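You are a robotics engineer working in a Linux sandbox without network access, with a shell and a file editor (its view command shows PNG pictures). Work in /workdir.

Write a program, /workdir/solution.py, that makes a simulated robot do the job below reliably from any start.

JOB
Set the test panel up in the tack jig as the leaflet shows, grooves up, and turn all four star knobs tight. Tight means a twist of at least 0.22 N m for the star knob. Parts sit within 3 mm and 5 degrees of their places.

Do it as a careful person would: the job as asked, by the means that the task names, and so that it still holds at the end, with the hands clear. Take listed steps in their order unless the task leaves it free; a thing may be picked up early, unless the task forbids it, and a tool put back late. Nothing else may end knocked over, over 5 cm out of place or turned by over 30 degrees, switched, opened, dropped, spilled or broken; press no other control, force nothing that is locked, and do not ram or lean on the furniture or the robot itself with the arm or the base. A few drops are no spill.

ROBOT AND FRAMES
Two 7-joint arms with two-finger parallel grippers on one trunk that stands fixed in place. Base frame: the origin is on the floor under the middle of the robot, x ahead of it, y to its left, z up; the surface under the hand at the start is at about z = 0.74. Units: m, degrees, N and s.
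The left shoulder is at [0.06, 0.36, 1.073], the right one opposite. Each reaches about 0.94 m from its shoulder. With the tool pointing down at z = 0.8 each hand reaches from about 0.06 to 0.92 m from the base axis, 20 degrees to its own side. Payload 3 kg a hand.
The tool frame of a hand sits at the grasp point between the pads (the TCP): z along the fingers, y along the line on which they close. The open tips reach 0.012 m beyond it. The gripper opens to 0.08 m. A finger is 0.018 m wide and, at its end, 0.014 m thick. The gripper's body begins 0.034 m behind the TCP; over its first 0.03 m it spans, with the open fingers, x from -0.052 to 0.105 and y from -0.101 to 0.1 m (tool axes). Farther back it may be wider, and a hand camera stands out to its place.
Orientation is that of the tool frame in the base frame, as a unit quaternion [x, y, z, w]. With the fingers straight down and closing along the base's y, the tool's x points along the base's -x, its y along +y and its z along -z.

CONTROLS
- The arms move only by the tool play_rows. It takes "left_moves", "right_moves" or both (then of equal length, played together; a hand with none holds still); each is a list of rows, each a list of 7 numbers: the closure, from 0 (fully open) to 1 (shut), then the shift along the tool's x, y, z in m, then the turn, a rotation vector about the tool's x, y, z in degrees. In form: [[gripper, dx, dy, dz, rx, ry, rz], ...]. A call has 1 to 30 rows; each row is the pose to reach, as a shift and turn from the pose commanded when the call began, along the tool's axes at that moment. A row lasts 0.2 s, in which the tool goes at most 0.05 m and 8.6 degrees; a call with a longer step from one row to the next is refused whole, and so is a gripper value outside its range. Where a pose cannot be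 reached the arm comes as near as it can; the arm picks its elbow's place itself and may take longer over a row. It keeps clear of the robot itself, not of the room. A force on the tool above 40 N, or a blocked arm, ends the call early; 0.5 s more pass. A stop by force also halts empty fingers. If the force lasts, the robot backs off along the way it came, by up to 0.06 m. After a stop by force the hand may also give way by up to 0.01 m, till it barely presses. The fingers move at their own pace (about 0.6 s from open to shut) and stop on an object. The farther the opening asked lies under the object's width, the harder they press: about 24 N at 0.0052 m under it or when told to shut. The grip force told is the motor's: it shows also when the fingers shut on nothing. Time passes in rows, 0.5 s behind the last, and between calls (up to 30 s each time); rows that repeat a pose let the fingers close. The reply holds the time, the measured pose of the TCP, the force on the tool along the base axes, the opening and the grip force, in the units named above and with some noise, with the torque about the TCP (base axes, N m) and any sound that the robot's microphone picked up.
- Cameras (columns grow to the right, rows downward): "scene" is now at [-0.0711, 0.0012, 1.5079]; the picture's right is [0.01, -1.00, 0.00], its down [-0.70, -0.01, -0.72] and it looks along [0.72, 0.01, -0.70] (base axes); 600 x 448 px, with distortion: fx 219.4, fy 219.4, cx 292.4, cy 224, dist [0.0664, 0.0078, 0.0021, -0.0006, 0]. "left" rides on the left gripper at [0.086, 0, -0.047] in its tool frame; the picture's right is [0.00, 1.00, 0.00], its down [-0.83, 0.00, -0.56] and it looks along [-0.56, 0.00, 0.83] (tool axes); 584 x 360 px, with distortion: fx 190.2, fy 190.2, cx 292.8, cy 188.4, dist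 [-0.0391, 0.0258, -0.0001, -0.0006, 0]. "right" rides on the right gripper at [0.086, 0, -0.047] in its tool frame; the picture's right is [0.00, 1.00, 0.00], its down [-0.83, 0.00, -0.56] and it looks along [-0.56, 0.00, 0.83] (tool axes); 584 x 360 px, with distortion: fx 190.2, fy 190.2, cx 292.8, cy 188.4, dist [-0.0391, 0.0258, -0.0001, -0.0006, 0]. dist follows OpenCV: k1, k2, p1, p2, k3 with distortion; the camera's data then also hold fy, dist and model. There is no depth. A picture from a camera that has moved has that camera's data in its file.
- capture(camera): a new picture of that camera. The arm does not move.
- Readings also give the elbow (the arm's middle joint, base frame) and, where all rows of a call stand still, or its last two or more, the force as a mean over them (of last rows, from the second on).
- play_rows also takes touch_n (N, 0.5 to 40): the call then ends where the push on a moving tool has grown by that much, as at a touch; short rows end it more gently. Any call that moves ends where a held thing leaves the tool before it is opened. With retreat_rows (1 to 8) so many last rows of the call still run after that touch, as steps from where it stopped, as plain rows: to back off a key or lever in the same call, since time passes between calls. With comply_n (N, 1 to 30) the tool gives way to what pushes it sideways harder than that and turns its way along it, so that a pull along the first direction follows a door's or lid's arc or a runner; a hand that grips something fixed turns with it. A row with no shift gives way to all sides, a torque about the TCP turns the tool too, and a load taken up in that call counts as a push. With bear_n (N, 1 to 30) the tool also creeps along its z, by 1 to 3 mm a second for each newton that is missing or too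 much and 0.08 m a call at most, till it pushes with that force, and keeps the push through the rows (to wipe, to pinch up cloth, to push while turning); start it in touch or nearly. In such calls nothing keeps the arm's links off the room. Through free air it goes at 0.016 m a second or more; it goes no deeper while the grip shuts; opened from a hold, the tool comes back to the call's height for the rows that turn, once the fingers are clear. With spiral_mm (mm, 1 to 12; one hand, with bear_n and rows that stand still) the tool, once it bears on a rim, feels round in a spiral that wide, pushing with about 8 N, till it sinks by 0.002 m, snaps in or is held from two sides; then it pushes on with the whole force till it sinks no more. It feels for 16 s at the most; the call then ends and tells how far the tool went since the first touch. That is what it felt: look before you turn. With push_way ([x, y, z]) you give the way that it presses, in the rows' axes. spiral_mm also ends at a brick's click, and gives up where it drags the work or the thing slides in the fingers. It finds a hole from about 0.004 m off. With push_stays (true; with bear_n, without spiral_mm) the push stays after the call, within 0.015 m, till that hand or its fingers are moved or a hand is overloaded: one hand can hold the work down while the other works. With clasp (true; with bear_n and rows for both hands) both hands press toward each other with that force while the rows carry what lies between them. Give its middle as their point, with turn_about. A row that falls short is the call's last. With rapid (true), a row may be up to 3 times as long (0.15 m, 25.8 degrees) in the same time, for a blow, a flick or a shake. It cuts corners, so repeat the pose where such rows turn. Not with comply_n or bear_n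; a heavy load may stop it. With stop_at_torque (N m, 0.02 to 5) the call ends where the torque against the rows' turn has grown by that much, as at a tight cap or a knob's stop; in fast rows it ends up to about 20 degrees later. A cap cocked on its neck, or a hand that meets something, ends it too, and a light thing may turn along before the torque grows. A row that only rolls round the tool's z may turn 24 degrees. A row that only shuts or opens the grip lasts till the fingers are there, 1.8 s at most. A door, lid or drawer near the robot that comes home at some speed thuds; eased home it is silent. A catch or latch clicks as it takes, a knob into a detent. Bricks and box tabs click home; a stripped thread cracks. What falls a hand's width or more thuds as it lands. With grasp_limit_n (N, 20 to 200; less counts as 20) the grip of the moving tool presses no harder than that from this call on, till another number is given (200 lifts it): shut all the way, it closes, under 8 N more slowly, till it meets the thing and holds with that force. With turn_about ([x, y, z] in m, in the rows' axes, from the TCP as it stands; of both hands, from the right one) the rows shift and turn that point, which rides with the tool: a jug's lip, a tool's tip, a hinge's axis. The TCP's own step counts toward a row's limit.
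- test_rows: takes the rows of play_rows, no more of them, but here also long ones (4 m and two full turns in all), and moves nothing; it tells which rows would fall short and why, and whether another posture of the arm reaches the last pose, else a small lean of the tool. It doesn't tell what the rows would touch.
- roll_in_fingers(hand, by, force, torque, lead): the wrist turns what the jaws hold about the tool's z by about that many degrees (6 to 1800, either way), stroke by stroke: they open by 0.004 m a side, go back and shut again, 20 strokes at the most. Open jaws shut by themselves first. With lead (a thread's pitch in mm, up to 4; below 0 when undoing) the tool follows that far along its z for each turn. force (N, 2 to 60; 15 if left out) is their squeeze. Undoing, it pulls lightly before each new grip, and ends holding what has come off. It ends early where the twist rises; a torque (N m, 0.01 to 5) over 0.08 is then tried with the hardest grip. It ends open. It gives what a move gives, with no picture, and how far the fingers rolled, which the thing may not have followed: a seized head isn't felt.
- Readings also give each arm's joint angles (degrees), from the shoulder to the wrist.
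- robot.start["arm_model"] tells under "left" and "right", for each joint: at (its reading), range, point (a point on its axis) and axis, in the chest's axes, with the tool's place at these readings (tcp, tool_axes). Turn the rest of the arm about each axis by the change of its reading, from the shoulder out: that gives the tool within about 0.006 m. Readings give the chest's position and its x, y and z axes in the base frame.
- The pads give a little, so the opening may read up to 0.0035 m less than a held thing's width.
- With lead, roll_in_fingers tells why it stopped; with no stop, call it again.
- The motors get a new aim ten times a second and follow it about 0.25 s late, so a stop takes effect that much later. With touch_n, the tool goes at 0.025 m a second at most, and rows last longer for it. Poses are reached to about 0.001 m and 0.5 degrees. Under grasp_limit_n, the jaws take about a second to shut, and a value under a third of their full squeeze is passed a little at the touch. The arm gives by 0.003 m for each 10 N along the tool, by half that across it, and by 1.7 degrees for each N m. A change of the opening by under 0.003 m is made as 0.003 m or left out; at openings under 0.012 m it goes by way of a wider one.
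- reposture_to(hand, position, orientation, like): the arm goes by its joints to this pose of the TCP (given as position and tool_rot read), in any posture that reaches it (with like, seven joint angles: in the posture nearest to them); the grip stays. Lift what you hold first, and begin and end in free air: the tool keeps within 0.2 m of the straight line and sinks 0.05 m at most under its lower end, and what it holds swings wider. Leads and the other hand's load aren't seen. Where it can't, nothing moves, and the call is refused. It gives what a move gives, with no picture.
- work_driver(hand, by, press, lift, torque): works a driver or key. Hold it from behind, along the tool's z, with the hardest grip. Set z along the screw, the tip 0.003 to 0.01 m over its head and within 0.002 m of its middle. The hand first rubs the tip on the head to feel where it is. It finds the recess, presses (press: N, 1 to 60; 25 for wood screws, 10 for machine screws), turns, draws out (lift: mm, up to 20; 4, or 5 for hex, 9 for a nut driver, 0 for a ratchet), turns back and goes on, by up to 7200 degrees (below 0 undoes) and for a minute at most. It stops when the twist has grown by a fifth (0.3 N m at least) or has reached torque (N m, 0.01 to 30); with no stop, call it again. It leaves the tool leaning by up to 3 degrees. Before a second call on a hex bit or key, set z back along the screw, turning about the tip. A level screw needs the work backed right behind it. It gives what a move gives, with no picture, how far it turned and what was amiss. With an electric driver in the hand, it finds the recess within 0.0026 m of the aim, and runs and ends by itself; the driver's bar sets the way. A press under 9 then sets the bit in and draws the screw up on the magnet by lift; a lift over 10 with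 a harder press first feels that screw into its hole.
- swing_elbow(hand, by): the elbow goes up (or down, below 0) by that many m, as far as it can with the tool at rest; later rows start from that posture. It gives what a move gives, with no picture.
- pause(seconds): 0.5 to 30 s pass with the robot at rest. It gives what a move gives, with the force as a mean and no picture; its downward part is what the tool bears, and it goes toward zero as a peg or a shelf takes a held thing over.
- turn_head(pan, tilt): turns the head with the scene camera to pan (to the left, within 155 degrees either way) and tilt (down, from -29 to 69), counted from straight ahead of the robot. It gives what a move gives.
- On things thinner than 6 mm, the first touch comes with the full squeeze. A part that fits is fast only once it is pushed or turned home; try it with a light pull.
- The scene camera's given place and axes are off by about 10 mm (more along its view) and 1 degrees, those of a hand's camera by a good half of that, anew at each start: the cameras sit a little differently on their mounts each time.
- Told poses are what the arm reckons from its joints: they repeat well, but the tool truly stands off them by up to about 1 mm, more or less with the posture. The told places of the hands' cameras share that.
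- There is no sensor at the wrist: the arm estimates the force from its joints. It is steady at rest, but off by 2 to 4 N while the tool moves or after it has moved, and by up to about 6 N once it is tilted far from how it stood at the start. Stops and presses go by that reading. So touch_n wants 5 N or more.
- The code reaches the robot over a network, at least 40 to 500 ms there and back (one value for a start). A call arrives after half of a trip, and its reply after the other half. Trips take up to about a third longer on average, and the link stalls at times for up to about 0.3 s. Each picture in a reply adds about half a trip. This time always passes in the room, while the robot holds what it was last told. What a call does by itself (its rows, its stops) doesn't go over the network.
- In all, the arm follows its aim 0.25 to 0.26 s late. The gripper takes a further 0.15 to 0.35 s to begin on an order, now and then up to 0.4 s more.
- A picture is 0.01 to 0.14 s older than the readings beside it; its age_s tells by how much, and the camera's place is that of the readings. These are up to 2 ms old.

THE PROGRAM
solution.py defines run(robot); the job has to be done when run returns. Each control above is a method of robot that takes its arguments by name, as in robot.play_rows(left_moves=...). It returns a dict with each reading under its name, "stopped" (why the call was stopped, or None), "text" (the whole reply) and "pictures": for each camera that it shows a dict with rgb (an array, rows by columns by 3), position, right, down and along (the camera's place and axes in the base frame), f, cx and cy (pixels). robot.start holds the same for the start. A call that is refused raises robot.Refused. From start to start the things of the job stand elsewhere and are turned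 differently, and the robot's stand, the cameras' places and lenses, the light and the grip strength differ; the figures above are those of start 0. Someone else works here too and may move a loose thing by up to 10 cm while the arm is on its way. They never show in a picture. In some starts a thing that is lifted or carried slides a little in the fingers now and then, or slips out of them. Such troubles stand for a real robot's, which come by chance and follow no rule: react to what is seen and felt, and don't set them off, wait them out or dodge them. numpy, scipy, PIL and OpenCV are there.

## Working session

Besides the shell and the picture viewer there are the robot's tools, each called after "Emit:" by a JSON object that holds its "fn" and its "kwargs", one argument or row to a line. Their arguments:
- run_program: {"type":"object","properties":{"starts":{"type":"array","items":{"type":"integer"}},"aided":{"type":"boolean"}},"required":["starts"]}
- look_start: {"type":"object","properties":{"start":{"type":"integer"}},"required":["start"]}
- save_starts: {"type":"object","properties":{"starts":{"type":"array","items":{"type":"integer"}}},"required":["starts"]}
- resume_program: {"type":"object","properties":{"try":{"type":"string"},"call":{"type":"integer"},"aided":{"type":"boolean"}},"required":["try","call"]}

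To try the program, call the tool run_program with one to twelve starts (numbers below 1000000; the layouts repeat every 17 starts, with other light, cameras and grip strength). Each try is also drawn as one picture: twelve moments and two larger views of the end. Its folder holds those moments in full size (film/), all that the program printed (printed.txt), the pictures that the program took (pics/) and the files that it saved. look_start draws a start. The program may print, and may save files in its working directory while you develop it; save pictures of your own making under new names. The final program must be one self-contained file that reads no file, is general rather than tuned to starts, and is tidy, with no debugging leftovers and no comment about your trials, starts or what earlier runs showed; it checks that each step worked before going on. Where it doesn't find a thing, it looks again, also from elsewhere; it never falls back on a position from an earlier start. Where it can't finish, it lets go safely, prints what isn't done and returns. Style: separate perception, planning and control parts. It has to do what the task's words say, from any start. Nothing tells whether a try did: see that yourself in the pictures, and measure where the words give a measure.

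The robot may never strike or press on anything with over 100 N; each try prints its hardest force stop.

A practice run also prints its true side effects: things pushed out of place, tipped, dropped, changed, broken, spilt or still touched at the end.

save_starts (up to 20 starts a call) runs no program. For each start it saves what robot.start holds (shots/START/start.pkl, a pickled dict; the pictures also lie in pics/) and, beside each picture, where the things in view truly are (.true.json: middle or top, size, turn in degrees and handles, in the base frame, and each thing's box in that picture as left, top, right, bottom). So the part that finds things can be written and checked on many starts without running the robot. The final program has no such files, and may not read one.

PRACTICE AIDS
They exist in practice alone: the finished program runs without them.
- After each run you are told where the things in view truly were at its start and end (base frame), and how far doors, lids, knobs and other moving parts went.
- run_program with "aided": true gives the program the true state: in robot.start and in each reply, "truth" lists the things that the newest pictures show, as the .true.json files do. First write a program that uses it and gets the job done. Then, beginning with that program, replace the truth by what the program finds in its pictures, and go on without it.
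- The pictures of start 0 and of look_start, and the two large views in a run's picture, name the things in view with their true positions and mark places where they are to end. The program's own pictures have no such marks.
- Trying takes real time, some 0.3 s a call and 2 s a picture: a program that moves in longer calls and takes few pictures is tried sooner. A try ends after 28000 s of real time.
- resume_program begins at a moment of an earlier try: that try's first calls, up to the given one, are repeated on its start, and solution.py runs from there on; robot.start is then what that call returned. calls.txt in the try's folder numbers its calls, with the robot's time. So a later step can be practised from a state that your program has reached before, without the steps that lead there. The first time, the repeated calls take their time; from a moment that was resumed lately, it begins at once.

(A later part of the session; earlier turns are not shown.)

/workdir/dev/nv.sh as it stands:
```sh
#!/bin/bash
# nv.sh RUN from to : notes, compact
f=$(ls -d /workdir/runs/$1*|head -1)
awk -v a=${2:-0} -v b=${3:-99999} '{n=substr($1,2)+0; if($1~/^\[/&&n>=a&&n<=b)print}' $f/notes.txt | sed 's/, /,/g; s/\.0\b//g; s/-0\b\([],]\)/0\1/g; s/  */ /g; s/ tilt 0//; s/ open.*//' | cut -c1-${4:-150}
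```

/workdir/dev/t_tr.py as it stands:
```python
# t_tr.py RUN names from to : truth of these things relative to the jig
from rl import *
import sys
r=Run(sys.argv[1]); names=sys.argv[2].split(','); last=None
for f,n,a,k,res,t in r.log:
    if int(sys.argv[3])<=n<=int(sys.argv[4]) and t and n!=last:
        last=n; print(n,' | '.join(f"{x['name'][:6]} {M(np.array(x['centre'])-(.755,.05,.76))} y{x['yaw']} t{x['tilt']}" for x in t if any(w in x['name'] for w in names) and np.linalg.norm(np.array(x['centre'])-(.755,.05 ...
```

```bash
cd /workdir/dev; ./nv.sh 024_start43 380 640 150 | grep -v -E "review|sits| slide|held" | head -70
```

```text
[387] closer [705.4,-143.2,758.4] 180 0.47 true [-0.4,0.2,-0.4] yaw 14 tilt 180
[387] MOVE run-off tab left 4.8 [705.4,-143.2,758.4] tilt 180>105 lean -30>45 w 26 to [777,510.7,763.9] t=1048
[399] set down -4
[409] search run-off tab [776.9,528.6,759.1] at [777.9,527.2,754.9] 90 0.5 true [0.1,0.8,0.1] yaw -1.8 tilt 90
[409] MOVE run-off tab left 2.6 [777.9,527.2,754.9] tilt 90>0 lean -35>55 w 26 to [807.1,499.4,739.9] t=1126
[419] set down -2.7
[421] FIT the far right run-off tab left 0.3 [1.2,0,36.4] lean 20 t=1163
[423] sight 0.82 [-0.2,0.4,0] [0,0,0.3] true [0.1,1.6,-0.4] yaw -0.5
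[432] lower [1,1,0.8] [0. 0.5 2.1]
[435] FIT the near right run-off tab left 0.7 [0,0,34] lean 0 t=1196
[438] sight 0.78 [-0.7,-0.1,0] [0,0,0.9] true [-0.3,0.3,-0.4] yaw -0.3
[447] lower [0.2,0.1,5.8] [-0.3 -0.1 0.3]
[448] firm [0.1,0.6,5.2] [-1.3 1.6 2. ]
[449] spiral [0.3,1.1,1.2] [-1.8 0.3 1.3] : it sank and bears again,or is
[452] FIT the middle plank left 0.3 [0,0.8,15.9] lean 10 t=1238
[454] sight 0.79 [0.9,-0.2,0] [0,0,-0.2] true [-0.7,0,0.1] yaw -0.5
[465] lower [0,0.6,0.6] [ 0.2 0.6 -1. ]
[468] FIT the near sill plank left 0 [14,0.6,37.4] lean 10 t=1277
[470] sight 0.83 [1.6,0.7,0] [0,0,0.1] true [0.2,1.5,0.1] yaw -0.6
[477] DROP sill plank [719.5,289.6,829.6] 0
[478] SETBACK the sill plank slipped out of the fingers
[486] search sill plank [733.3,291.7,811.5] at [725.7,313.6,758.9] 0 0.55 true [0.3,1.4,0.1] yaw -0.2
[486] FIT the near sill plank left 0 [14,0.6,37.4] lean 10 t=1317
[488] sight 0.84 [0.2,-0.1,0] [0,0,-0.2] true [0.5,1.3,0.1] yaw 0
[494] DROP sill plank [704.9,81.5,883.7] 0
[495] SETBACK the sill plank slipped out of the fingers
[503] search sill plank [718.8,82.7,865.4] at [628.8,88.3,779.5] 15 0.36 true [-0.8,1.7,0.5] yaw 0.1 tilt 15
[511] closer [628.8,88.3,779.5] 15 0.48 true [-0.8,1.7,0.5] yaw 0.1 tilt 15
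[511] search middle plank [718.8,82.7,865.4] at [760.8,49.6,778.5] 175 0.18 true [-0.8,-0.6,7.5] yaw 12
[519] closer [757,49.2,785.8] 20 0.09 true [3,-0.2,0.2] yaw -0.3
[527] search middle plank [782,49.2,767.4] at [764.4,49.2,795.2] 9 0.01 true [-4.4,-0.2,-9.2] yaw -3.9
[527] search backing bar [782,49.2,767.4] at [730.9,48.5,775.2] 38 0.12 true [-2.9,1.5,-8.2] yaw -0.3
[535] closer [730.9,48.5,775.2] 38 0.24 true [-2.9,1.5,-8.2] yaw -0.3
[535] search backing bar [782,49.2,767.4] at [619,-39.6,847.7] 26 0.02 true [109,89.6,-80.7] yaw -86.9
[543] search middle plank [625,48.2,759.9] at [523.9,-119.9,769.1] 165 0.15 true [236.1,168.9,16.9] yaw 54.2
[553] closer [510.6,-170.8,759.5] 161 0.04 true [249.4,219.8,26.5] yaw 1.5
[553] search backing bar [625,48.2,759.9] at [793.8,154.5,855.5] 39 0.24 true [-11.8,-104.5,-88.5] yaw 72.6
[563] closer [794.5,56,796.5] 40 0.06 true [-12.5,-6,-29.5] yaw -0
[571] search middle plank [823.5,279.5,759.9] at [774.6,56.7,807.9] 0 0.07 true [-14.6,-7.7,-21.9] yaw 0.3
[579] closer [767.2,49.8,800.7] 6 0.04 true [-7.2,-0.8,-14.7] yaw -0.4
[579] search backing bar [823.5,279.5,759.9] at [795.3,46.5,800.3] 29 0.06 true [-13.3,3.5,-33.3] yaw 0.2
[587] closer [784.4,55.5,776.1] 35 -0.01 true [-2.4,-5.5,-9.1] yaw -0.1
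[596] search middle plank [826.6,-200.5,759.9] at [767.9,-10.3,811.1] 20 0.01 true [-7.9,59.3,-25.1] yaw -1.6
[596] search backing bar [826.6,-200.5,759.9] at [752.2,-19,858.7] 66 0.18 true [-24.2,69,-91.7] yaw 56.5
[604] closer [728.7,45.3,795.6] 13 -0 true [-0.7,4.7,-28.6] yaw -0.1
[613] search middle plank [623.5,278.2,759.9] at [504.4,293.5,747.3] 158 0.15 true [255.6,-244.5,38.7] yaw -3.9
[619] closer [499.7,294,758.7] 175 0.01 true [260.3,-245,27.3] yaw 70.3
[619] search backing bar [623.5,278.2,759.9] at [729.1,53.9,791.8] 64 0.05 true [-1.1,-3.9,-24.8] yaw -0.2
[627] closer [725.1,52.3,791.1] 0 -0.03 true [2.9,-2.3,-24.1] yaw -0.3
[627] search run-off tab [623.5,278.2,759.9] at [734.3,146.4,778.4] 0 0.21 true [-1.3,-0.4,-0.4] yaw -1.4
[635] closer [732.4,144.9,778.4] 0 0.23 true [0.6,1.1,-0.4] yaw -0.4
```

```bash
cd /workdir/dev; ./nv.sh 024_start43 495 520 130 | head -30;  ./nv.sh 024_start43 636 800 140 | grep -v -E "review|sits| slide|held" | head -40; python t_tr.py 024_start43 sill,middle,backing 494 512 | cut -c1-260
```

```text
[495] SETBACK the sill plank slipped out of the fingers
[503] sits the far left run-off tab 4 0.68 [0.2,0.9,0] [0,0,0.6] true [0,0,-0.5] yaw 0
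[503] sits the near left run-off tab 4 0.71 [0.7,0.6,0] [0,0,0.3] true [0,0,-0.5] yaw 0
[503] sits the far right run-off tab 4 0.44 [-0.6,0.3,0] [0,0,-0.3] true [0,0,-0.5] yaw 0
[503] sits the near right run-off tab 4 0.51 [-0.4,0.2,0] [0,0,0.1] true [0,0,-0.5] yaw 0
[503] sits the middle plank 4 0.26 [1.1,0.3,0] [0,0,-0.4] true [5,-1,0] yaw 0
[503] search sill plank [718.8,82.7,865.4] at [628.8,88.3,779.5] 15 0.36 true [-0.8,1.7,0.5] yaw 0.1 tilt 15
[511] sits the far backing bar 4 0 [2.3,-0.4,0] [0,0,-0.2] true [0,0,-0.5] yaw 0
[511] sits the near backing bar 4 0.35 [0.7,2.4,0] [0,0,-1.1] true [0,0,-0.5] yaw 0
[511] sits the far left run-off tab 4 0.61 [-0.3,1.7,0] [0,0,1.9] true [0,0,-0.5] yaw 0
[511] sits the near left run-off tab 4 0.68 [0.4,1.5,0] [0,0,0.3] true [0,0,-0.5] yaw 0
[511] sits the far right run-off tab 4 0.42 [1,1.4,0] [0,0,-0.8] true [0,0,-0.5] yaw 0
[511] sits the near right run-off tab 4 0.52 [0.7,1,0] [0,0,0.2] true [0,0,-0.5] yaw 0
[511] closer [628.8,88.3,779.5] 15 0.48 true [-0.8,1.7,0.5] yaw 0.1 tilt 15
[511] search middle plank [718.8,82.7,865.4] at [760.8,49.6,778.5] 175 0.18 true [-0.8,-0.6,7.5] yaw 12
[519] sits the far left run-off tab 4 0.74 [-0.1,0.4,0] [0,0,-0.2] true [0,0,-0.5] yaw 0
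[519] sits the near left run-off tab 4 0.78 [0.7,-0.1,0] [0,0,0.6] true [0,0,-0.5] yaw 0
[519] sits the far right run-off tab 4 0.52 [-0.3,0,0] [0,0,-0.9] true [0,0,-0.5] yaw 0
[519] sits the near right run-off tab 4 0.5 [0,0.3,0] [0,0,-0.2] true [0,0,-0.5] yaw 0
[519] closer [757,49.2,785.8] 20 0.09 true [3,-0.2,0.2] yaw -0.3
[644] search middle plank [777.6,-46.8,778.4] at [759.6,48.1,787.5] 0 0.15 true [0.4,0.9,-1.5] yaw 0.2
[654] closer [759.6,48.1,787.5] 0 0.25 true [0.4,0.9,-1.5] yaw 0.2
[654] search backing bar [777.6,-46.8,778.4] at [780.5,48.6,767.4] 0 0.17 true [1.5,1.4,-0.4] yaw -0
[662] closer [781.5,48.7,772.4] 0 0.15 true [0.5,1.3,-5.4] yaw -0.2
[662] search run-off tab [777.6,-46.8,778.4] at [733.6,-47.1,778.4] 0 0.22 true [-0.6,1.1,-0.4] yaw -0.4
[662] search run-off tab [777.6,-46.8,778.4] at [777.6,-46.8,778.4] 0 0.23 true [-0.6,0.8,-0.4] yaw -0.4
[662] MOVE middle plank left 1.2 [759.6,48.1,787.5]>0 lean 0>0 w 44 to [688.1,348.6,739.9] t=1972
[664] sight 0.65 [0,0.9,0] [0,0,0.1] true [0.5,1.9,-1.5] yaw 0.2
[670] DROP middle plank [705.9,309.9,801.7] 0
[671] SETBACK the middle plank slipped out of the fingers
[679] search middle plank [705.8,309.7,785.7] at [714.2,292.9,750.9] 0 0.47 true [-0.2,2.1,0.1] yaw -0.7
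[679] MOVE sill plank left 0.4 [628.8,88.3,779.5] tilt 15>0 lean -9>5 w 50 to [610.3,318.1,739.9] t=2035
[689] set down -0.2
[691] FIT the far backing bar left 1.5 [0,0.7,15.9] lean 10 t=2072
[694] sight 0.82 [0.7,-0.5,0] [0,0,0.2] true [-0.2,1.8,-5.4] yaw -0.3
[702] lower [0.6,0.5,-0.2] [ 0.1 0.2 -0.9]
[705] NO MOVE the near backing bar t=2102
[713] search backing bar [730.9,48.5,775.2] at [728,48.9,767.4] 0 0.32 true [0,1.1,-0.4] yaw -0.4
[713] FIT the middle plank left 0.1 [0,0.8,15.9] lean 10 t=2122
[715] sight 0.63 [0.7,0.2,0] [0,0,-0.3] true [0.5,2.3,0.1] yaw -0.4
[723] lower [0.2,0.4,12] [0.1 1.2 0. ]
[724] firm [0.5,0.4,11.9] [-0.3 1. -1.8]
[728] lower [-0.1,-0.4,1] [ 0.9 -0.4 -0.7]
[731] FIT the near sill plank left 0.2 [14,0.6,37.4] lean 10 t=2167
[734] sight 0.69 [2.1,0.1,0] [0,0,0.1] true [-0.7,1.1,0.1] yaw -0.4
[741] DROP sill plank [630.6,299.8,808.8] 0
[742] SETBACK the sill plank slipped out of the fingers
[750] search sill plank [617.6,302.8,789.8] at [612.7,306.6,758.9] 0 0.57 true [0.3,1.4,0.1] yaw -1.1
[750] FIT the near sill plank left 0.1 [14,0.6,37.4] lean 10 t=2208
[753] sight 0.7 [0.3,1.1,0] [0,0,-0.1] true [-0.2,0.3,0.1] yaw -1
[759] DROP sill plank [655.2,195.5,868.8] 0
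[760] SETBACK the sill plank slipped out of the fingers
[768] search sill plank [656.1,209.3,850.4] at [651.4,276.2,758.8] 180 0.52 true [0.6,1.8,0.2] yaw -60.5 tilt 180
[776] closer [651.4,276.2,758.8] 180 0.54 true [0.6,1.8,0.2] yaw -60.5 tilt 180
[776] DRAG sill plank [651.5,276.2,777.8] [-2.9,23.8,0] lean -35 t=2292
[790] search sill plank [649.1,300.9,758.8] at [654.9,256.8,754.6] 149 0.47 true [0.1,1.2,0.4] yaw -1 tilt 148
[790] DRAG sill plank [656.1,247.1,770.9] [-2.9,23.8,0] lean -66 t=2332
[796] SETBACK the finger tips didn't meet the top of the sill plank
503 backin [-27.0, 0.0, 7.0] y-90.0 t0 | backin [27.0, 0.0, 7.0] y90.0 t0 | sill p [-127.0, 40.0, 20.0] y24.0 t15 | middle [5.0, -1.0, 26.0] y90.0 t0
511 backin [-27.0, 0.0, 7.0] y-90.0 t0 | backin [27.0, 0.0, 7.0] y90.0 t0 | sill p [-127.0, 40.0, 20.0] y24.0 t15 | middle [5.0, -1.0, 26.0] y90.0 t0
```

```bash
cd /workdir/dev; cat t_v.py; cat rl.py; python t_v.py 024_start43 1 2 497 499 501 503
```

```text
# t_v.py RUN scale cols call.. : the pictures taken at or before these calls, with overlay of traced results
from rl import *
import sys
r=Run(sys.argv[1]); ims=[]
for c in map(int,sys.argv[4:]):
    v=r.at(c); th=[]
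    for f,n,a,k,res,t in r.log:
        if n==v.call:
            a=r.rich(a); res=r.rich(res)
            if f=='find_held': th.append(Thing(a[0],v.tool@res))
            elif f=='end_shows': th.append(a[0])
            elif isinstance(res,Thing): th.append(res)
    im=overlay(v,th,int(sys.argv[2]),label=False); cv2.putText(im,str(v.call),(5,15),0,.5,(255,255,0)); ims.append(im)
save(ims,int(sys.argv[3]))
from lib import *
KINDS={k.name:k for k in (BACKING,TAB,MIDDLE,SILL,PIN,CLAMP,KNOB,RACK,JIG)}
class Run:
    def __init__(s,name):
        s.dir=glob.glob(f'/workdir/runs/{name}*')[0]; s.log,s.raw=pickle.load(open(s.dir+'/log.pkl','rb')); s.cams={}; s.v={}
    def view(s,i):
        if i not in s.v:
            p,c,o,n=s.raw[i]; cam=None
            if c:
                key=tuple(c[1])
                if key not in s.cams: s.cams[key]=HandCamera(Pose(c[0][1],c[0][2])); s.cams[key].error=c[1]; s.cams[key].table_tone=c[2]
                cam=s.cams[key]
            s.v[i]=View(p,cam,o); s.v[i].call=n
        return s.v[i]
    def at(s,call): return s.view([i for i,r in enumerate(s.raw) if r[3]<=call][-1])
    def rich(s,x):
        if isinstance(x,tuple):
            if x[0]=='Pose': return Pose(x[1],x[2])
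            if x[0]=='Kind': return KINDS[x[1]]
            if x[0]=='Model': return KINDS[x[1]].model
            if x[0]=='Thing': return Thing(KINDS[x[1]],s.rich(x[2]),*x[3:])
            if x[0]=='View': return s.view(x[1])
        if isinstance(x,list): return [s.rich(y) for y in x]
        if isinstance(x,dict): return {k:s.rich(v) for k,v in x.items()}
        return x
    def calls(s,name): return [(n,s.rich(a),s.rich(k),s.rich(r),t) for f,n,a,k,r,t in s.log if f==name]
def M(v): return np.round(np.asarray(v)*1000,1).tolist()
def D(pose): return f"{M(pose.p)} {np.round(Rotation.from_matrix(pose.R).as_rotvec(degrees=True),1).tolist()}"
def around(view,pts,m=25):
    u=view.project(pts); h,w=view.rgb.shape[:2]
    return (*np.clip(u.min(0)-m,0,(w,h)),*np.clip(u.max(0)+m,0,(w,h)))
```

View /workdir/v/m.png

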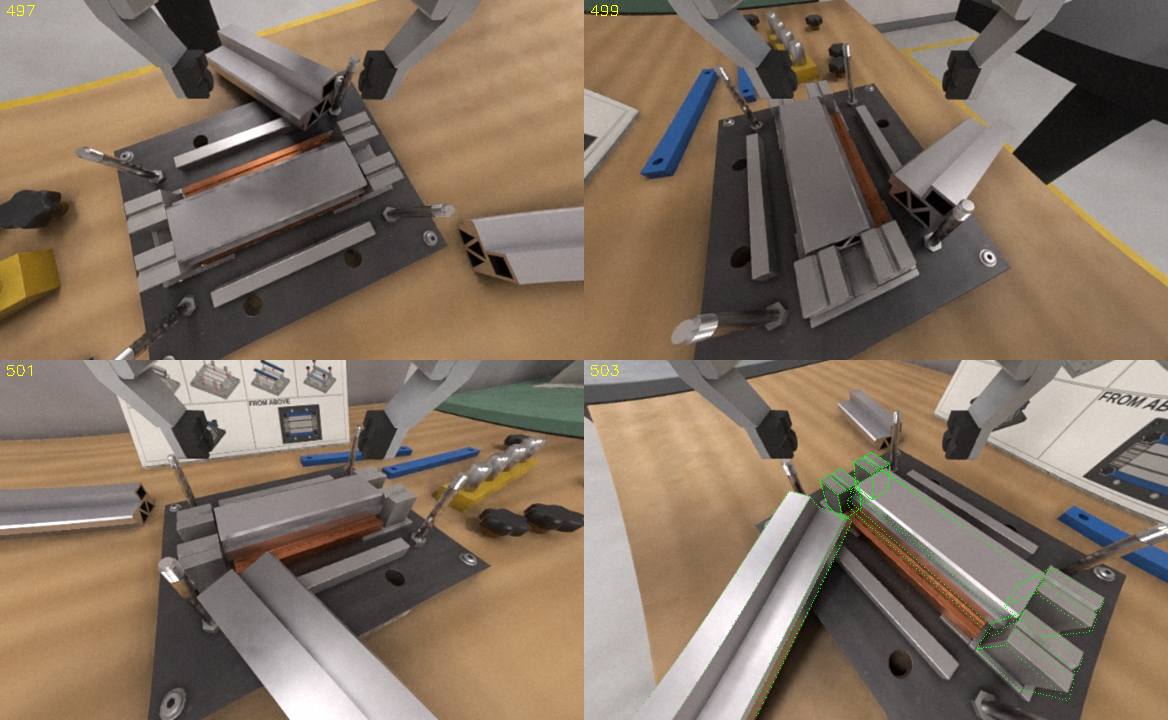

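```bash
cd /workdir/dev; grep -n "DROP clamp" /workdir/runs/024_start44/notes.txt; n=$(grep "DROP clamp" /workdir/runs/024_start44/notes.txt | tail -1 | sed 's/\[\([0-9]*\)\].*/\1/'); ./nv.sh 024_start44 $((n-15)) $((n+110)) 140 | grep -v -E "review| slide|held" | grep -v -E "sits.* 0\.[5-9]" | head -45; echo; ./nv.sh 024_start45 280 450 140 | grep -v -E "review| slide|held|sits" | tail -22 | head -14
```

```text
311:[699]   DROP clamp bar [717.4, -149.1, 833.7] 0.0
338:[760]   DROP clamp bar [772.4, -165.6, 830.4] 0.0
355:[785]   DROP clamp bar [700.6, 30.4, 862.7] 0.0
[777] closer [766,-223.6,749.9] 0 0.55 
[777] FIT the near clamp bar right 0.4 [0,0.8,15.4] lean 10 t=2137
[779] sight 0.84 [0.1,-1,0] [0,0,0] true [-0.4,1.1,2.1] yaw -0.7
[785] DROP clamp bar [700.6,30.4,862.7] 0
[786] SETBACK the clamp bar slipped out of the fingers
[796] sits the near left run-off tab 4 0.06 [0,-0.4,0] [0,0,-0.9] true [0,0,-0.5] yaw 0
[796] sits the near right run-off tab 4 0.04 [0.5,0.9,0] [0,0,-1.1] true [0,0,-0.5] yaw 0
[796] sits the middle plank 4 0.48 [0.9,0.1,0] [0,0,0.2] true [0,0,0] yaw 0
[796] sits the near sill plank 4 0.45 [-1,-0.8,0] [0,0,0.3] true [0.5,1,0] yaw 0
[796] sits the near left stop pin 4 0.4 [0,-0.6,0] [0,0,-5.3] true [0.5,0,-1.5] yaw -9
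[796] sits the near right stop pin 4 0.43 [0.5,-0.1,0] [0,0,5.6] true [0.5,0,-1.5] yaw -7
[796] search clamp bar [700.6,29.5,852.7] at [725.4,31.9,807.9] 90 0.45 true [-0.4,-0.9,0.1] yaw 0.3 tilt 90
[796] search run-off tab [700.6,29.5,852.7] at [524,120.2,763.8] 120 0.13 true [209,25.8,14.2] yaw -51.7
[804] sits the near left stop pin 4 0.47 [-0.6,-0.1,0] [0,0,-4.5] true [0.5,0,-1.5] yaw -9
[804] sits the near right stop pin 4 0.44 [-0.7,0.5,0] [0,0,4.6] true [0.5,0,-1.5] yaw -7
[804] closer [516.2,102.3,758.4] 103 0 true [216.8,43.7,19.6] yaw 16.1
[804] search run-off tab [700.6,29.5,852.7] at [524,120.2,763.8] 120 0.13 true [209,25.8,14.2] yaw -51.7
[812] sits the near left stop pin 4 0.46 [-0.9,-0.2,0] [0,0,-2.1] true [0.5,0,-1.5] yaw -9
[812] sits the near right stop pin 4 0.42 [-1.3,0.4,0] [0,0,5.6] true [0.5,0,-1.5] yaw -7
[812] closer [734.5,144.1,778.4] 0 -0 true [-1.5,1.9,-0.4] yaw 0.6
[820] search run-off tab [732.8,146.3,778.4] at [732.8,146.3,778.4] 0 0.17 true [0.2,-0.3,-0.4] yaw -0.1
[828] closer [732.8,146.3,778.4] 0 0.23 true [0.2,-0.3,-0.4] yaw -0.1
[828] search run-off tab [732.8,146.3,778.4] at [524.8,206.2,758.2] 91 0.13 true [208.2,-60.2,19.8] yaw -24.1
[836] sits the near left stop pin 4 0.48 [-1.9,-0.1,0] [0,0,7] true [0.5,0,-1.5] yaw -9
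[836] closer [502.2,174.7,765.5] 154 0.01 true [230.8,-28.7,12.5] yaw -71.6
[846] search run-off tab [733,-45.7,778.4] at [529.9,-113.4,763.3] 137 0.17 true [203.1,67.4,14.7] yaw -26.6
[854] sits the near right stop pin 4 0.49 [-1.8,-0.7,0] [0,0,-3.9] true [0.5,0,-1.5] yaw -7
[854] closer [501.5,-126.3,766.5] 147 0.06 true [231.5,80.3,11.5] yaw 53.3
[863] sits the far right stop pin 4 0.48 [1.2,0.8,0] [0,0,-1.9] true [-0.5,0,-1.5] yaw -7
[863] search run-off tab [824.9,50.4,759.9] at [733,-45.7,778.4] 0 0.24 true [0,-0.3,-0.4] yaw -0.1
[874] sits the near left stop pin 4 0.46 [0.3,-1.9,0] [0,0,6.4] true [0.5,0,-1.5] yaw -9
[874] closer [733,-46.3,778.4] 0 0.04 true [0,0.3,-0.4] yaw -1
[884] sits the near left stop pin 4 0.43 [0,-0.5,0] [0,0,0.4] true [0.5,0,-1.5] yaw -9
[884] search run-off tab [624.9,50.2,759.9] at [528.8,137.8,767.7] 126 0.18 true [204.2,8.2,10.3] yaw -42.3
[892] sits the near right stop pin 4 0.48 [-1.4,0.5,0] [0,0,1.7] true [0.5,0,-1.5] yaw -7
[892] closer [499.9,155.9,763.7] 121 0.02 true [233.1,-9.9,14.3] yaw 61.2

[300] search stop pin [825.1,50,760.3] at [679.9,-34.1,850.8] 69 0.14 true [-8.9,134.1,-82.8] yaw 2.8
[310] closer [837.8,0.6,767.7] 1 -0.07 true [1.2,99.4,0.3] yaw 1
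[318] search stop pin [825.2,-200,760.3] at [706.6,-43.6,831] 8 0.12 true [-35.6,143.6,-63] yaw 8.5
[326] closer [708.4,-52.2,788.3] 159 -0.04 true [-37.4,152.2,-20.3] yaw 1.6
[336] search stop pin [625.1,49.9,760.3] at [816.6,133.5,831] 108 0.13 true [22.4,-33.5,-63] yaw -2.8
[344] closer [670.6,0,769.8] 0 0 true [0.4,100,-1.8] yaw 2
[353] search stop pin [625.2,-200.1,760.3] at [523.9,-300.8,747.4] 92 0.11 true [214.1,-2.2,22.6] yaw -3
[361] closer [496.2,-306.5,754.8] 108 0 true [241.8,3.5,15.2] yaw 4.6
[370] search stop pin [825,280,760.3] at [1006,278.1,766.4] 12 0.11 true [-21,-238.1,-15.4] yaw 2.4 tilt 90
[378] closer [1005.1,264.3,751.3] 90 0.17 true [-20.1,-224.3,-0.3] yaw 0.6 tilt 90
[378] FIT the far right stop pin right 9 [-1.1,0,57.6] lean 24 t=959
[381] sight 0.45 [0.4,-0.2,0] [0,0,0] true [-1.2,-0.2,0.2] yaw 7.7
[391] lower [0.5,0.3,-2.1] [-1.4 -0.2 2.1]
[394] NO MOVE the near right stop pin t=1001
```

```bash
cd /workdir/runs; for d in 024*; do echo $d; grep -E "DROP|search" $d/notes.txt | awk '/DROP/{d=$0; w=1; next} w{print d " ==> " $0; w=0}' | sed 's/, /,/g; s/\.[0-9]\([],]\)/\1/g; s/  */ /g; s/\] 0\.0* ==>.* at / -> /; s/ true.*//; s/DROP //' | cut -c1-90 | paste - - ; done
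```

```text
024_start43
[44] backing bar [606,106,800 -> [593,110,758] 10 0.51	[74] backing bar [625,296,787 -> [618,309,747] 0 0.53
[122] run-off tab [606,-3,828 -> [604,-25,758] 0 0.53	[174] run-off tab [679,-250,832 -> [706,-258,754] 90 0.44
[242] run-off tab [623,-228,824 -> [633,-182,752] 90 0.47	[296] run-off tab [616,-309,785] 0.0253 ==> [310] search run-off tab [618,-316,761] at [61
[352] run-off tab [647,-265,812 -> [649,-259,758] 0 0.55	[370] run-off tab [765,-65,826 -> [705,-143,758] 180 0.44
[477] sill plank [719,289,829 -> [725,313,758] 0 0.55	[494] sill plank [704,81,883 -> [628,88,779] 15 0.36
[670] middle plank [705,309,801 -> [714,292,750] 0 0.47	[741] sill plank [630,299,808 -> [612,306,758] 0 0.57
[759] sill plank [655,195,868 -> [651,276,758] 180 0.52	
024_start44
[44] backing bar [592,211,787 -> [576,221,748] 90 0.58	[170] run-off tab [625,-248,805 -> [615,-257,758] 0 0.57
[203] middle plank [755,49,820 -> [757,51,775] 180 0.12	[257] middle plank [613,283,788 -> [614,297,750] 0 0.49
[275] middle plank [680,50,824 -> [618,49,760] 23 0.42	[457] stop pin [829,228,859 -> [680,335,750] 90 0.32
[512] stop pin [798,248,849 -> [753,218,750] 90 0.2	[557] stop pin [695,314,783 -> [691,322,750] 90 0.25
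[574] stop pin [690,325,791] 0.0211 ==> [595] search stop pin [841,213,836] at [808,182,77	[699] clamp bar [717,-149,833 -> [736,-167,766] 11 0.48
[760] clamp bar [772,-165,830 -> [777,-183,765] 0 0.52	[785] clamp bar [700,30,862 -> [725,31,807] 90 0.45
024_start45
[44] backing bar [645,88,802 -> [605,97,749] 90 0.45	[77] backing bar [620,94,800 -> [601,97,747] 0 0.5
[282] stop pin [826,-45,904 -> [698,125,837] 29 0.04	
024_start46
[89] run-off tab [701,81,867 -> [751,72,779] 125 0.41	[281] stop pin [650,48,867 -> [591,38,749] 90 0.25
[335] stop pin [672,-322,833 -> [542,-277,749] 90 0.29	[395] stop pin [733,-174,830 -> [564,-162,749] 90 0.23
[458] stop pin [661,-269,828 -> [623,-324,749] 90 0.25	[546] clamp bar [569,48,799 -> [558,49,744] 0 0.52
[563] clamp bar [620,48,847 -> [596,23,744] 0 0.45	[589] clamp bar [580,-34,821 -> [586,-33,744] 0 0.6
[698] star knob [788,-201,835 -> [783,-228,771] 0 0.25	[735] star knob [692,-50,870 -> [679,-242,753] 53 0.25
```

```bash
cd /workdir/dev; ./nv.sh 024_start44 203 260 130 | grep -v -E "review| slide|held" | grep -v -E "sits.* 0\.[5-9]" | head -20; echo; ./nv.sh 024_start44 440 690 130 | grep -v -E "review| slide|held|sight" | grep -v -E "sits.* 0\.[4-9]" | head -50
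```

```text
[203] DROP middle plank [755.3,49.6,820.9] 0
[204] SETBACK the middle plank slipped out of the fingers
[212] sits the far backing bar 4 0 [0.8,-0.6,0] [0,0,0] true [0,0,-0.5] yaw 0
[212] sits the near backing bar 4 0.18 [0.6,0.9,0] [0,0,-0.2] true [0,0,-0.5] yaw 0
[212] search middle plank [755.3,50.3,815.4] at [757.9,51,775.9] 180 0.12 true [0.1,-1,10.1] yaw 4.2
[220] closer [757.8,50.7,786.2] 0 0.23 true [0.2,-0.7,-0.2] yaw 0.3
[220] search backing bar [755.3,50.3,815.4] at [729.2,51.5,767.4] 0 0.35 true [-1.2,-1.5,-0.4] yaw 0.2
[220] search backing bar [755.3,50.3,815.4] at [781.9,50.3,767.4] 0 0.17 true [0.1,-0.3,-0.4] yaw -0.1
[228] closer [781,50,769.6] 15 0.18 true [1,0,-2.6] yaw 0.2
[228] MOVE middle plank left 0.6 [757.8,50.7,786.2]>0 lean 0>0 w 44 to [614.6,320.1,739.9] t=592
[230] sight 0.65 [0,0.1,0] [0,0,0] true [0.2,-0.6,-0.2] yaw 0.3
[238] set down 0.7
[240] NO MOVE the far backing bar t=630
[248] search backing bar [781,50,769.6] at [781.9,50.3,767.4] 0 0.38 true [0.1,-0.3,-0.4] yaw -0.1
[248] FIT the middle plank left 0.1 [0,0.8,15.9] lean 10 t=653
[250] sight 0.68 [-0.2,-0.5,0] [0,0,0] true [-0.1,-0.3,0.1] yaw -0
[257] DROP middle plank [613.7,283.2,788] 0
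[258] SETBACK the middle plank slipped out of the fingers

[447] set down -0.5
[449] FIT the far left stop pin left 7.4 [-1.8,0,54.8] lean 14 t=1249
[457] DROP stop pin [829.2,228.4,859.6] 0
[458] SETBACK the stop pin slipped out of the fingers
[466] search stop pin [826.2,224,830.7] at [680.4,335.6,750.9] 90 0.32 true [-0.4,-1.6,0.1] yaw 1.8 tilt 90
[474] closer [680.4,335.6,750.9] 90 0.24 true [-0.4,-1.6,0.1] yaw 1.8 tilt 90
[474] MOVE stop pin left 0.7 [680.4,335.6,750.9] tilt 90>90 lean 0>0 w 51 to [702.2,342.1,750.9] t=1315
[483] set down 0
[493] search stop pin [689.4,319.9,750.9] at [693.8,318.1,750.9] 90 0.22 true [0.2,-0.1,0.1] yaw 0.8 tilt 90
[493] MOVE stop pin left 4.5 [693.8,318.1,750.9] tilt 90>0 lean 50>-40 w 22 to [689.6,320.2,739.9] t=1367
[502] set down -0.3
[504] FIT the far left stop pin left 7.4 [-1.8,0,54.8] lean 14 t=1400
[512] DROP stop pin [798.3,248.7,849.8] 0
[513] SETBACK the stop pin slipped out of the fingers
[521] search stop pin [795.9,243.6,821] at [753,218.8,750.9] 90 0.2 true [0,-0.8,0.1] yaw -0.2 tilt 90
[529] closer [753,218.8,750.9] 90 0.31 true [0,-0.8,0.1] yaw -0.2 tilt 90
[529] MOVE stop pin left 1.4 [753,218.8,750.9] tilt 90>90 lean -10>-10 w 22 to [677,342.1,750.9] t=1465
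[538] set down 0.1
[548] search stop pin [691.3,320.6,750.9] at [691.3,320.6,750.9] 90 0.25 true [0.7,0.4,0.1] yaw -0.1 tilt 90
[548] MOVE stop pin left 4.3 [691.3,320.6,750.9] tilt 90>0 lean 45>-45 w 22 to [689.6,320.2,739.9] t=1525
[557] DROP stop pin [695.7,314.3,783] 0
[558] SETBACK the stop pin slipped out of the fingers
[566] search stop pin [690.5,321.6,772.3] at [691.5,322.5,750.9] 90 0.25 true [-0.5,-0.5,0.1] yaw 0.8 tilt 90
[566] MOVE stop pin left 4.3 [691.5,322.5,750.9] tilt 90>0 lean 45>-45 w 22 to [689.6,320.2,739.9] t=1575
[574] DROP stop pin [690.8,325.5,791.3] 0.0211
[574] SHORT regripped [-0.5,0.7,-1.3] 7
[577] set down -0.1
[579] FIT the far left stop pin left 7.4 [-1.8,0,54.8] lean 14 t=1612
[587] SETBACK the stop pin slipped out of the fingers
[595] search stop pin [841.5,213.2,836.5] at [808.9,182.4,770.9] 90 0.21 true [0.1,-0.4,0.1] yaw 0.4 tilt 90
[595] MOVE stop pin left 1 [808.9,182.4,770.9] tilt 90>90 lean 5>5 w 22 to [702.3,298.4,750.9] t=1653
[605] set down 0.3
[615] search stop pin [689.6,319.5,750.9] at [686.7,319.7,750.9] 90 0.25 true [0.3,-0.7,0.1] yaw 0.1 tilt 90
[615] MOVE stop pin left 4.6 [686.7,319.7,750.9] tilt 90>0 lean -35>55 w 22 to [689.6,320.2,739.9] t=1713
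[625] set down 0.8
[627] FIT the far left stop pin left 7.4 [-1.8,0,54.8] lean 14 t=1750
[639] lower [-0.3,-0.4,-1.6] [-2.2 -4.5 0.5]
[642] FIT the near left stop pin right 1.5 [0.5,0,48.1] lean 8 t=1787
[655] lower [0.4,0.2,-2.1] [-1.9 -1.3 2.2]
[658] FIT the far right stop pin right 9 [-1.1,0,57.6] lean 24 t=1830
[670] lower [-0.2,0.4,4.1] [ 0. 2. -2.5]
[671] firm [0.1,1,-1.1] [ 0. 4.9 -0.6]
[674] FIT the near right stop pin right 1.5 [0.5,0,48.1] lean 8 t=1869
[686] lower [0.7,0.2,-2.4] [0.2 1.4 2. ]
[689] MOVE clamp bar right 0.7 [820.4,-274.9,745.9]>0 lean 16>16 w 22 to [554.9,50.1,739.9] t=1906
```

```bash
cd /workdir/dev; cat src/30_edges.py | sed -n 1,203p
```

```text
# ======================================================================
# Perception: pictures and edge fitting
# ======================================================================

class HandCamera:
    """A hand's camera: where it is said to sit on the tool, and where it is found to sit."""

    def __init__(self, told):
        self.told = told
        self.error = np.zeros(6)
        self.table_tone = None

    @property
    def mount(self):
        return self.told @ Pose.twist(self.error)


def ramp(values, low, high):
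    return np.clip((values - low) / (high - low), 0, 1)


def camera_pose(picture):
    u, _, vt = np.linalg.svd(np.array([picture["right"], picture["down"], picture["along"]], float).T)
    return Pose(picture["position"], u @ vt)


class View:
    """One picture with its camera; hand pictures also know the tool's pose and opening."""

    def __init__(self, picture, camera=None, opening=0.08):
        self.lens = Lens(picture)
        self.told = camera_pose(picture)
        self.camera = camera
        self.opening = opening
        self.rgb = np.asarray(picture["rgb"])[..., :3]
        self.smooth = cv2.GaussianBlur(self.rgb.astype(np.float32), (0, 0), 0.6)
        self.tool = self.told @ camera.told.inv() if camera else None
        self.blockers = [(gripper_model(round(opening, 3), False), self.tool)] if camera else []

    @property
    def pose(self):
        return self.told @ Pose.twist(self.camera.error) if self.camera else self.told

    def project(self, points, pose=None):
        pose = pose or self.pose
        return self.lens.project((points - pose.p) @ pose.R)

    def ground(self, pixels, z):
        """The points at height z that these pixels show."""
        pose = self.pose
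        ways = self.lens.rays(pixels) @ pose.R.T
        return pose.p + ways * ((z - pose.p[2]) / np.minimum(ways[:, 2:], -1e-3))

    def frames(self, points, margin=3):
        """Which points fall inside the picture."""
        pose = self.pose
        q = (points - pose.p) @ pose.R
        uv = self.lens.project(q)
        h, w = self.rgb.shape[:2]
        return ((q[..., 2] > 0.02) & (uv[..., 0] > margin) & (uv[..., 0] < w - 1 - margin)
                & (uv[..., 1] > margin) & (uv[..., 1] < h - 1 - margin))

    def shows(self, points, others=(), grow=0.002):
        """Which points are in the picture and behind neither the gripper nor the other (model, pose) pairs."""
        seen = self.frames(points)
        eye = self.pose.p
        for (model, pose), margin in [(b, grow) for b in self.blockers] + [(o, 0.0) for o in others]:
            index = np.flatnonzero(seen)
            seen[index[model.hides(pose, eye, points[index], margin)]] = False
        return seen

    @cached_property
    def tone(self):
        """Per pixel: log(red / green), log(blue / green) and log(green)."""
        logs = np.log(cv2.GaussianBlur(self.rgb.astype(np.float32), (0, 0), 0.9) + 4)
        return np.dstack([logs[..., 0] - logs[..., 1], logs[..., 2] - logs[..., 1], logs[..., 1]])

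    @cached_property
    def colours(self):
        """How much each pixel looks like each material, judged against the table top in the same picture."""
        table = self.camera.table_tone
        for _ in range(2):
            like = self.tone[(np.abs(self.tone - table) < (0.06, 0.08, 0.9)).all(-1)]
            if len(like) > 3000:
                table = np.median(like, axis=0)
        red, blue, light = np.moveaxis(self.tone - table.astype(np.float32), -1, 0)
        neutral = ramp(blue, 0.10, 0.24) * ramp(blue, 0.58, 0.44)
        return {"metal": neutral * ramp(light, -1.4, -0.9),
                "black": np.maximum(neutral * ramp(light, 0.5, 0.0), ramp(light, -0.8, -1.1) * ramp(red, 0.2, 0.1)),
                "dark": neutral * ramp(light, -0.15, -0.40),
                "blue": ramp(blue, 0.40, 0.60),
                "copper": ramp(red, 0.07, 0.20),
                "yellow": ramp(blue, -0.25, -0.55) * ramp(red, 0.25, 0.12),
                "brass": ramp(blue, -0.05, -0.25),
                "table": ramp(np.abs(blue), 0.20, 0.10) * ramp(np.abs(red), 0.14, 0.07) * ramp(light, -1.0, -0.7)}

    @cached_property
    def clear(self):
        """A mask of the pixels that the gripper leaves free."""
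        h, w = self.rgb.shape[:2]
        pixels = np.stack(np.meshgrid(np.arange(0, w, 2), np.arange(0, h, 2)), -1)
        free = self.shows(self.pose(unit(self.lens.rays(pixels)) * 0.3), grow=0.001).reshape(pixels.shape[:2])
        return cv2.resize(cv2.erode(free.astype(np.float32), np.ones((3, 3)), borderValue=0), (w, h))

    def sample(self, pixels, image=None):
        image = self.smooth if image is None else image
        shape = pixels.shape[:-1]
        flat = pixels.reshape(-1, 2).astype(np.float32)
        padded = np.zeros((-(-len(flat) // 256) * 256 + 256, 2), np.float32)
        padded[:len(flat)] = flat
        values = cv2.remap(image, padded.reshape(-1, 256, 2), None, cv2.INTER_LINEAR, borderMode=cv2.BORDER_REPLICATE)
        return values.reshape(-1, *image.shape[2:])[:len(flat)].reshape(*shape, *image.shape[2:])


class EdgeSet:
    """The visible edge points of a posed model in one view, and the picture edges found next to them."""

    STEP = 0.5

    def __init__(self, view, model, pose, others=(), choose=None, rim_only=False):
        self.view, self.model = view, model
        points = pose(model.points)
        to_eye = unit(view.pose.p - points)
        facing_upper = ((model.upper @ pose.R.T) * to_eye).sum(1)
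        facing_lower = ((model.lower @ pose.R.T) * to_eye).sum(1)
        outline = facing_upper * facing_lower < 0
        usable = outline | (model.sharp & (np.maximum(facing_upper, facing_lower) > 0))
        if choose is not None:
            usable &= choose(model, facing_upper, facing_lower)
        index = np.flatnonzero(usable)
        index = index[view.shows(points[index], [(model, pose), *others])]
        pixels = view.project(points[index])
        along = view.project(points[index] + 0.001 * model.tangents[index] @ pose.R.T) - pixels
        long_enough = np.linalg.norm(along, axis=1) > 0.15
        self.index, self.pixels, self.along = index[long_enough], pixels[long_enough], unit(along[long_enough])
        self.local = model.points[self.index]
        self.normal = self.along[:, ::-1] * (1, -1)
        front = np.where((facing_upper > 0)[:, None], model.upper, model.lower)[self.index]
        back = np.where((facing_upper > 0)[:, None], model.lower, model.upper)[self.index]
        outward = unit(back - front * (back * front).sum(1, keepdims=True)) @ pose.R.T
        away = view.project(points[self.index] + 0.001 * outward) - self.pixels
        self.normal *= np.where((away * self.normal).sum(1) < 0, -1, 1)[:, None]
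        if rim_only and len(self.index):
            beside = view.pose(unit(view.lens.rays(self.pixels + 2 * self.normal)) * 2.0)
            rim = ~model.hides(pose, view.pose.p, beside) | (model.tags[self.index] == "hole")
            self.index, self.pixels, self.along, self.normal, self.local = (
                values[rim] for values in (self.index, self.pixels, self.along, self.normal, self.local))

    def profiles(self, reach, image=None):
        """Picture values across each edge point, from inside the face outward."""
        offsets = np.arange(-reach - 1, reach + 1.01, self.STEP)
        spots = (self.pixels[:, None, None] + offsets[None, :, None, None] * self.normal[:, None, None]
                 + np.array([-1.0, 0.0, 1.0])[None, None, :, None] * self.along[:, None, None])
        return offsets, self.view.sample(spots, image).mean(2)

    def search(self, reach, polarity=None, floor=3.0):
        """Find the edge near each point. Polarity is +1 for a face brighter than its outside, -1 for darker."""
        offsets, values = self.profiles(reach)
        change = values[:, 2:] - values[:, :-2]
        grey = change.mean(2)
        strength = np.sqrt(grey ** 2 + 4 * ((change - grey[..., None]) ** 2).mean(2))
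        if polarity is not None:
            sign = polarity[self.index][:, None]
            strength = np.where(sign == 0, strength, np.maximum(-sign * grey, 0))
        return self._take_peaks(offsets[1:-1], strength, reach, floor)

    def search_colour(self, reach, colour):
        """Find, near each point, where this colour ends."""
        offsets, values = self.profiles(reach + 1, self.view.colours[colour])
        return self._take_peaks(offsets[3:-3], np.maximum(values[:, :-6] - values[:, 6:], 0), reach, 0.15)

    def _take_peaks(self, offsets, strength, reach, floor):
        inner = strength[:, 1:-1]
        peak = (inner >= strength[:, :-2]) & (inner > strength[:, 2:])
        merit = np.where(peak, np.sqrt(inner), 0) * np.exp(-0.5 * (offsets[1:-1] / (0.7 * reach)) ** 2)
        best = merit.argmax(1) + 1
        rows = np.arange(len(best))
        a, b, c = strength[rows, best - 1], strength[rows, best], strength[rows, best + 1]
        fraction = np.clip(0.5 * (a - c) / np.minimum(a - 2 * b + c, -1e-6), -0.5, 0.5)
        self.offset = offsets[best] + fraction * self.STEP
        self.found = self.pixels + self.offset[:, None] * self.normal
        self.weight = np.where(merit.max(1, initial=0) > 0, np.clip((b - floor) / (3 * floor), 0, 1), 0)
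        return self

    def misfit(self, pose, camera=None):
        """Pixels from the model's edges at this pose to the edges that were found."""
        return ((self.view.project(pose(self.local), camera) - self.found) * self.normal).sum(1)

    def matched(self, within=1.0):
        return (np.abs(self.offset) < within) & (self.weight > 0.1)


def robust_fit(misfit, weight, start, spread, scale, rounds=3):
    """Gauss-Newton with Cauchy weights; the parameters are drawn toward zero with the given spreads."""
    x = np.array(start, float)
    for _ in range(rounds):
        r = misfit(x)
        J = np.column_stack([(misfit(x + step) - r) / 1e-5 for step in np.eye(len(x)) * 1e-5])
        w = weight / (1 + (r / scale) ** 2) / max(scale, 1.0) ** 2
        prior = 1 / np.asarray(spread, float) ** 2
        information = J.T @ (J * w[:, None]) + np.diag(prior)
        x -= np.linalg.solve(information, J.T @ (w * r) + prior * x)
    return x, information
```

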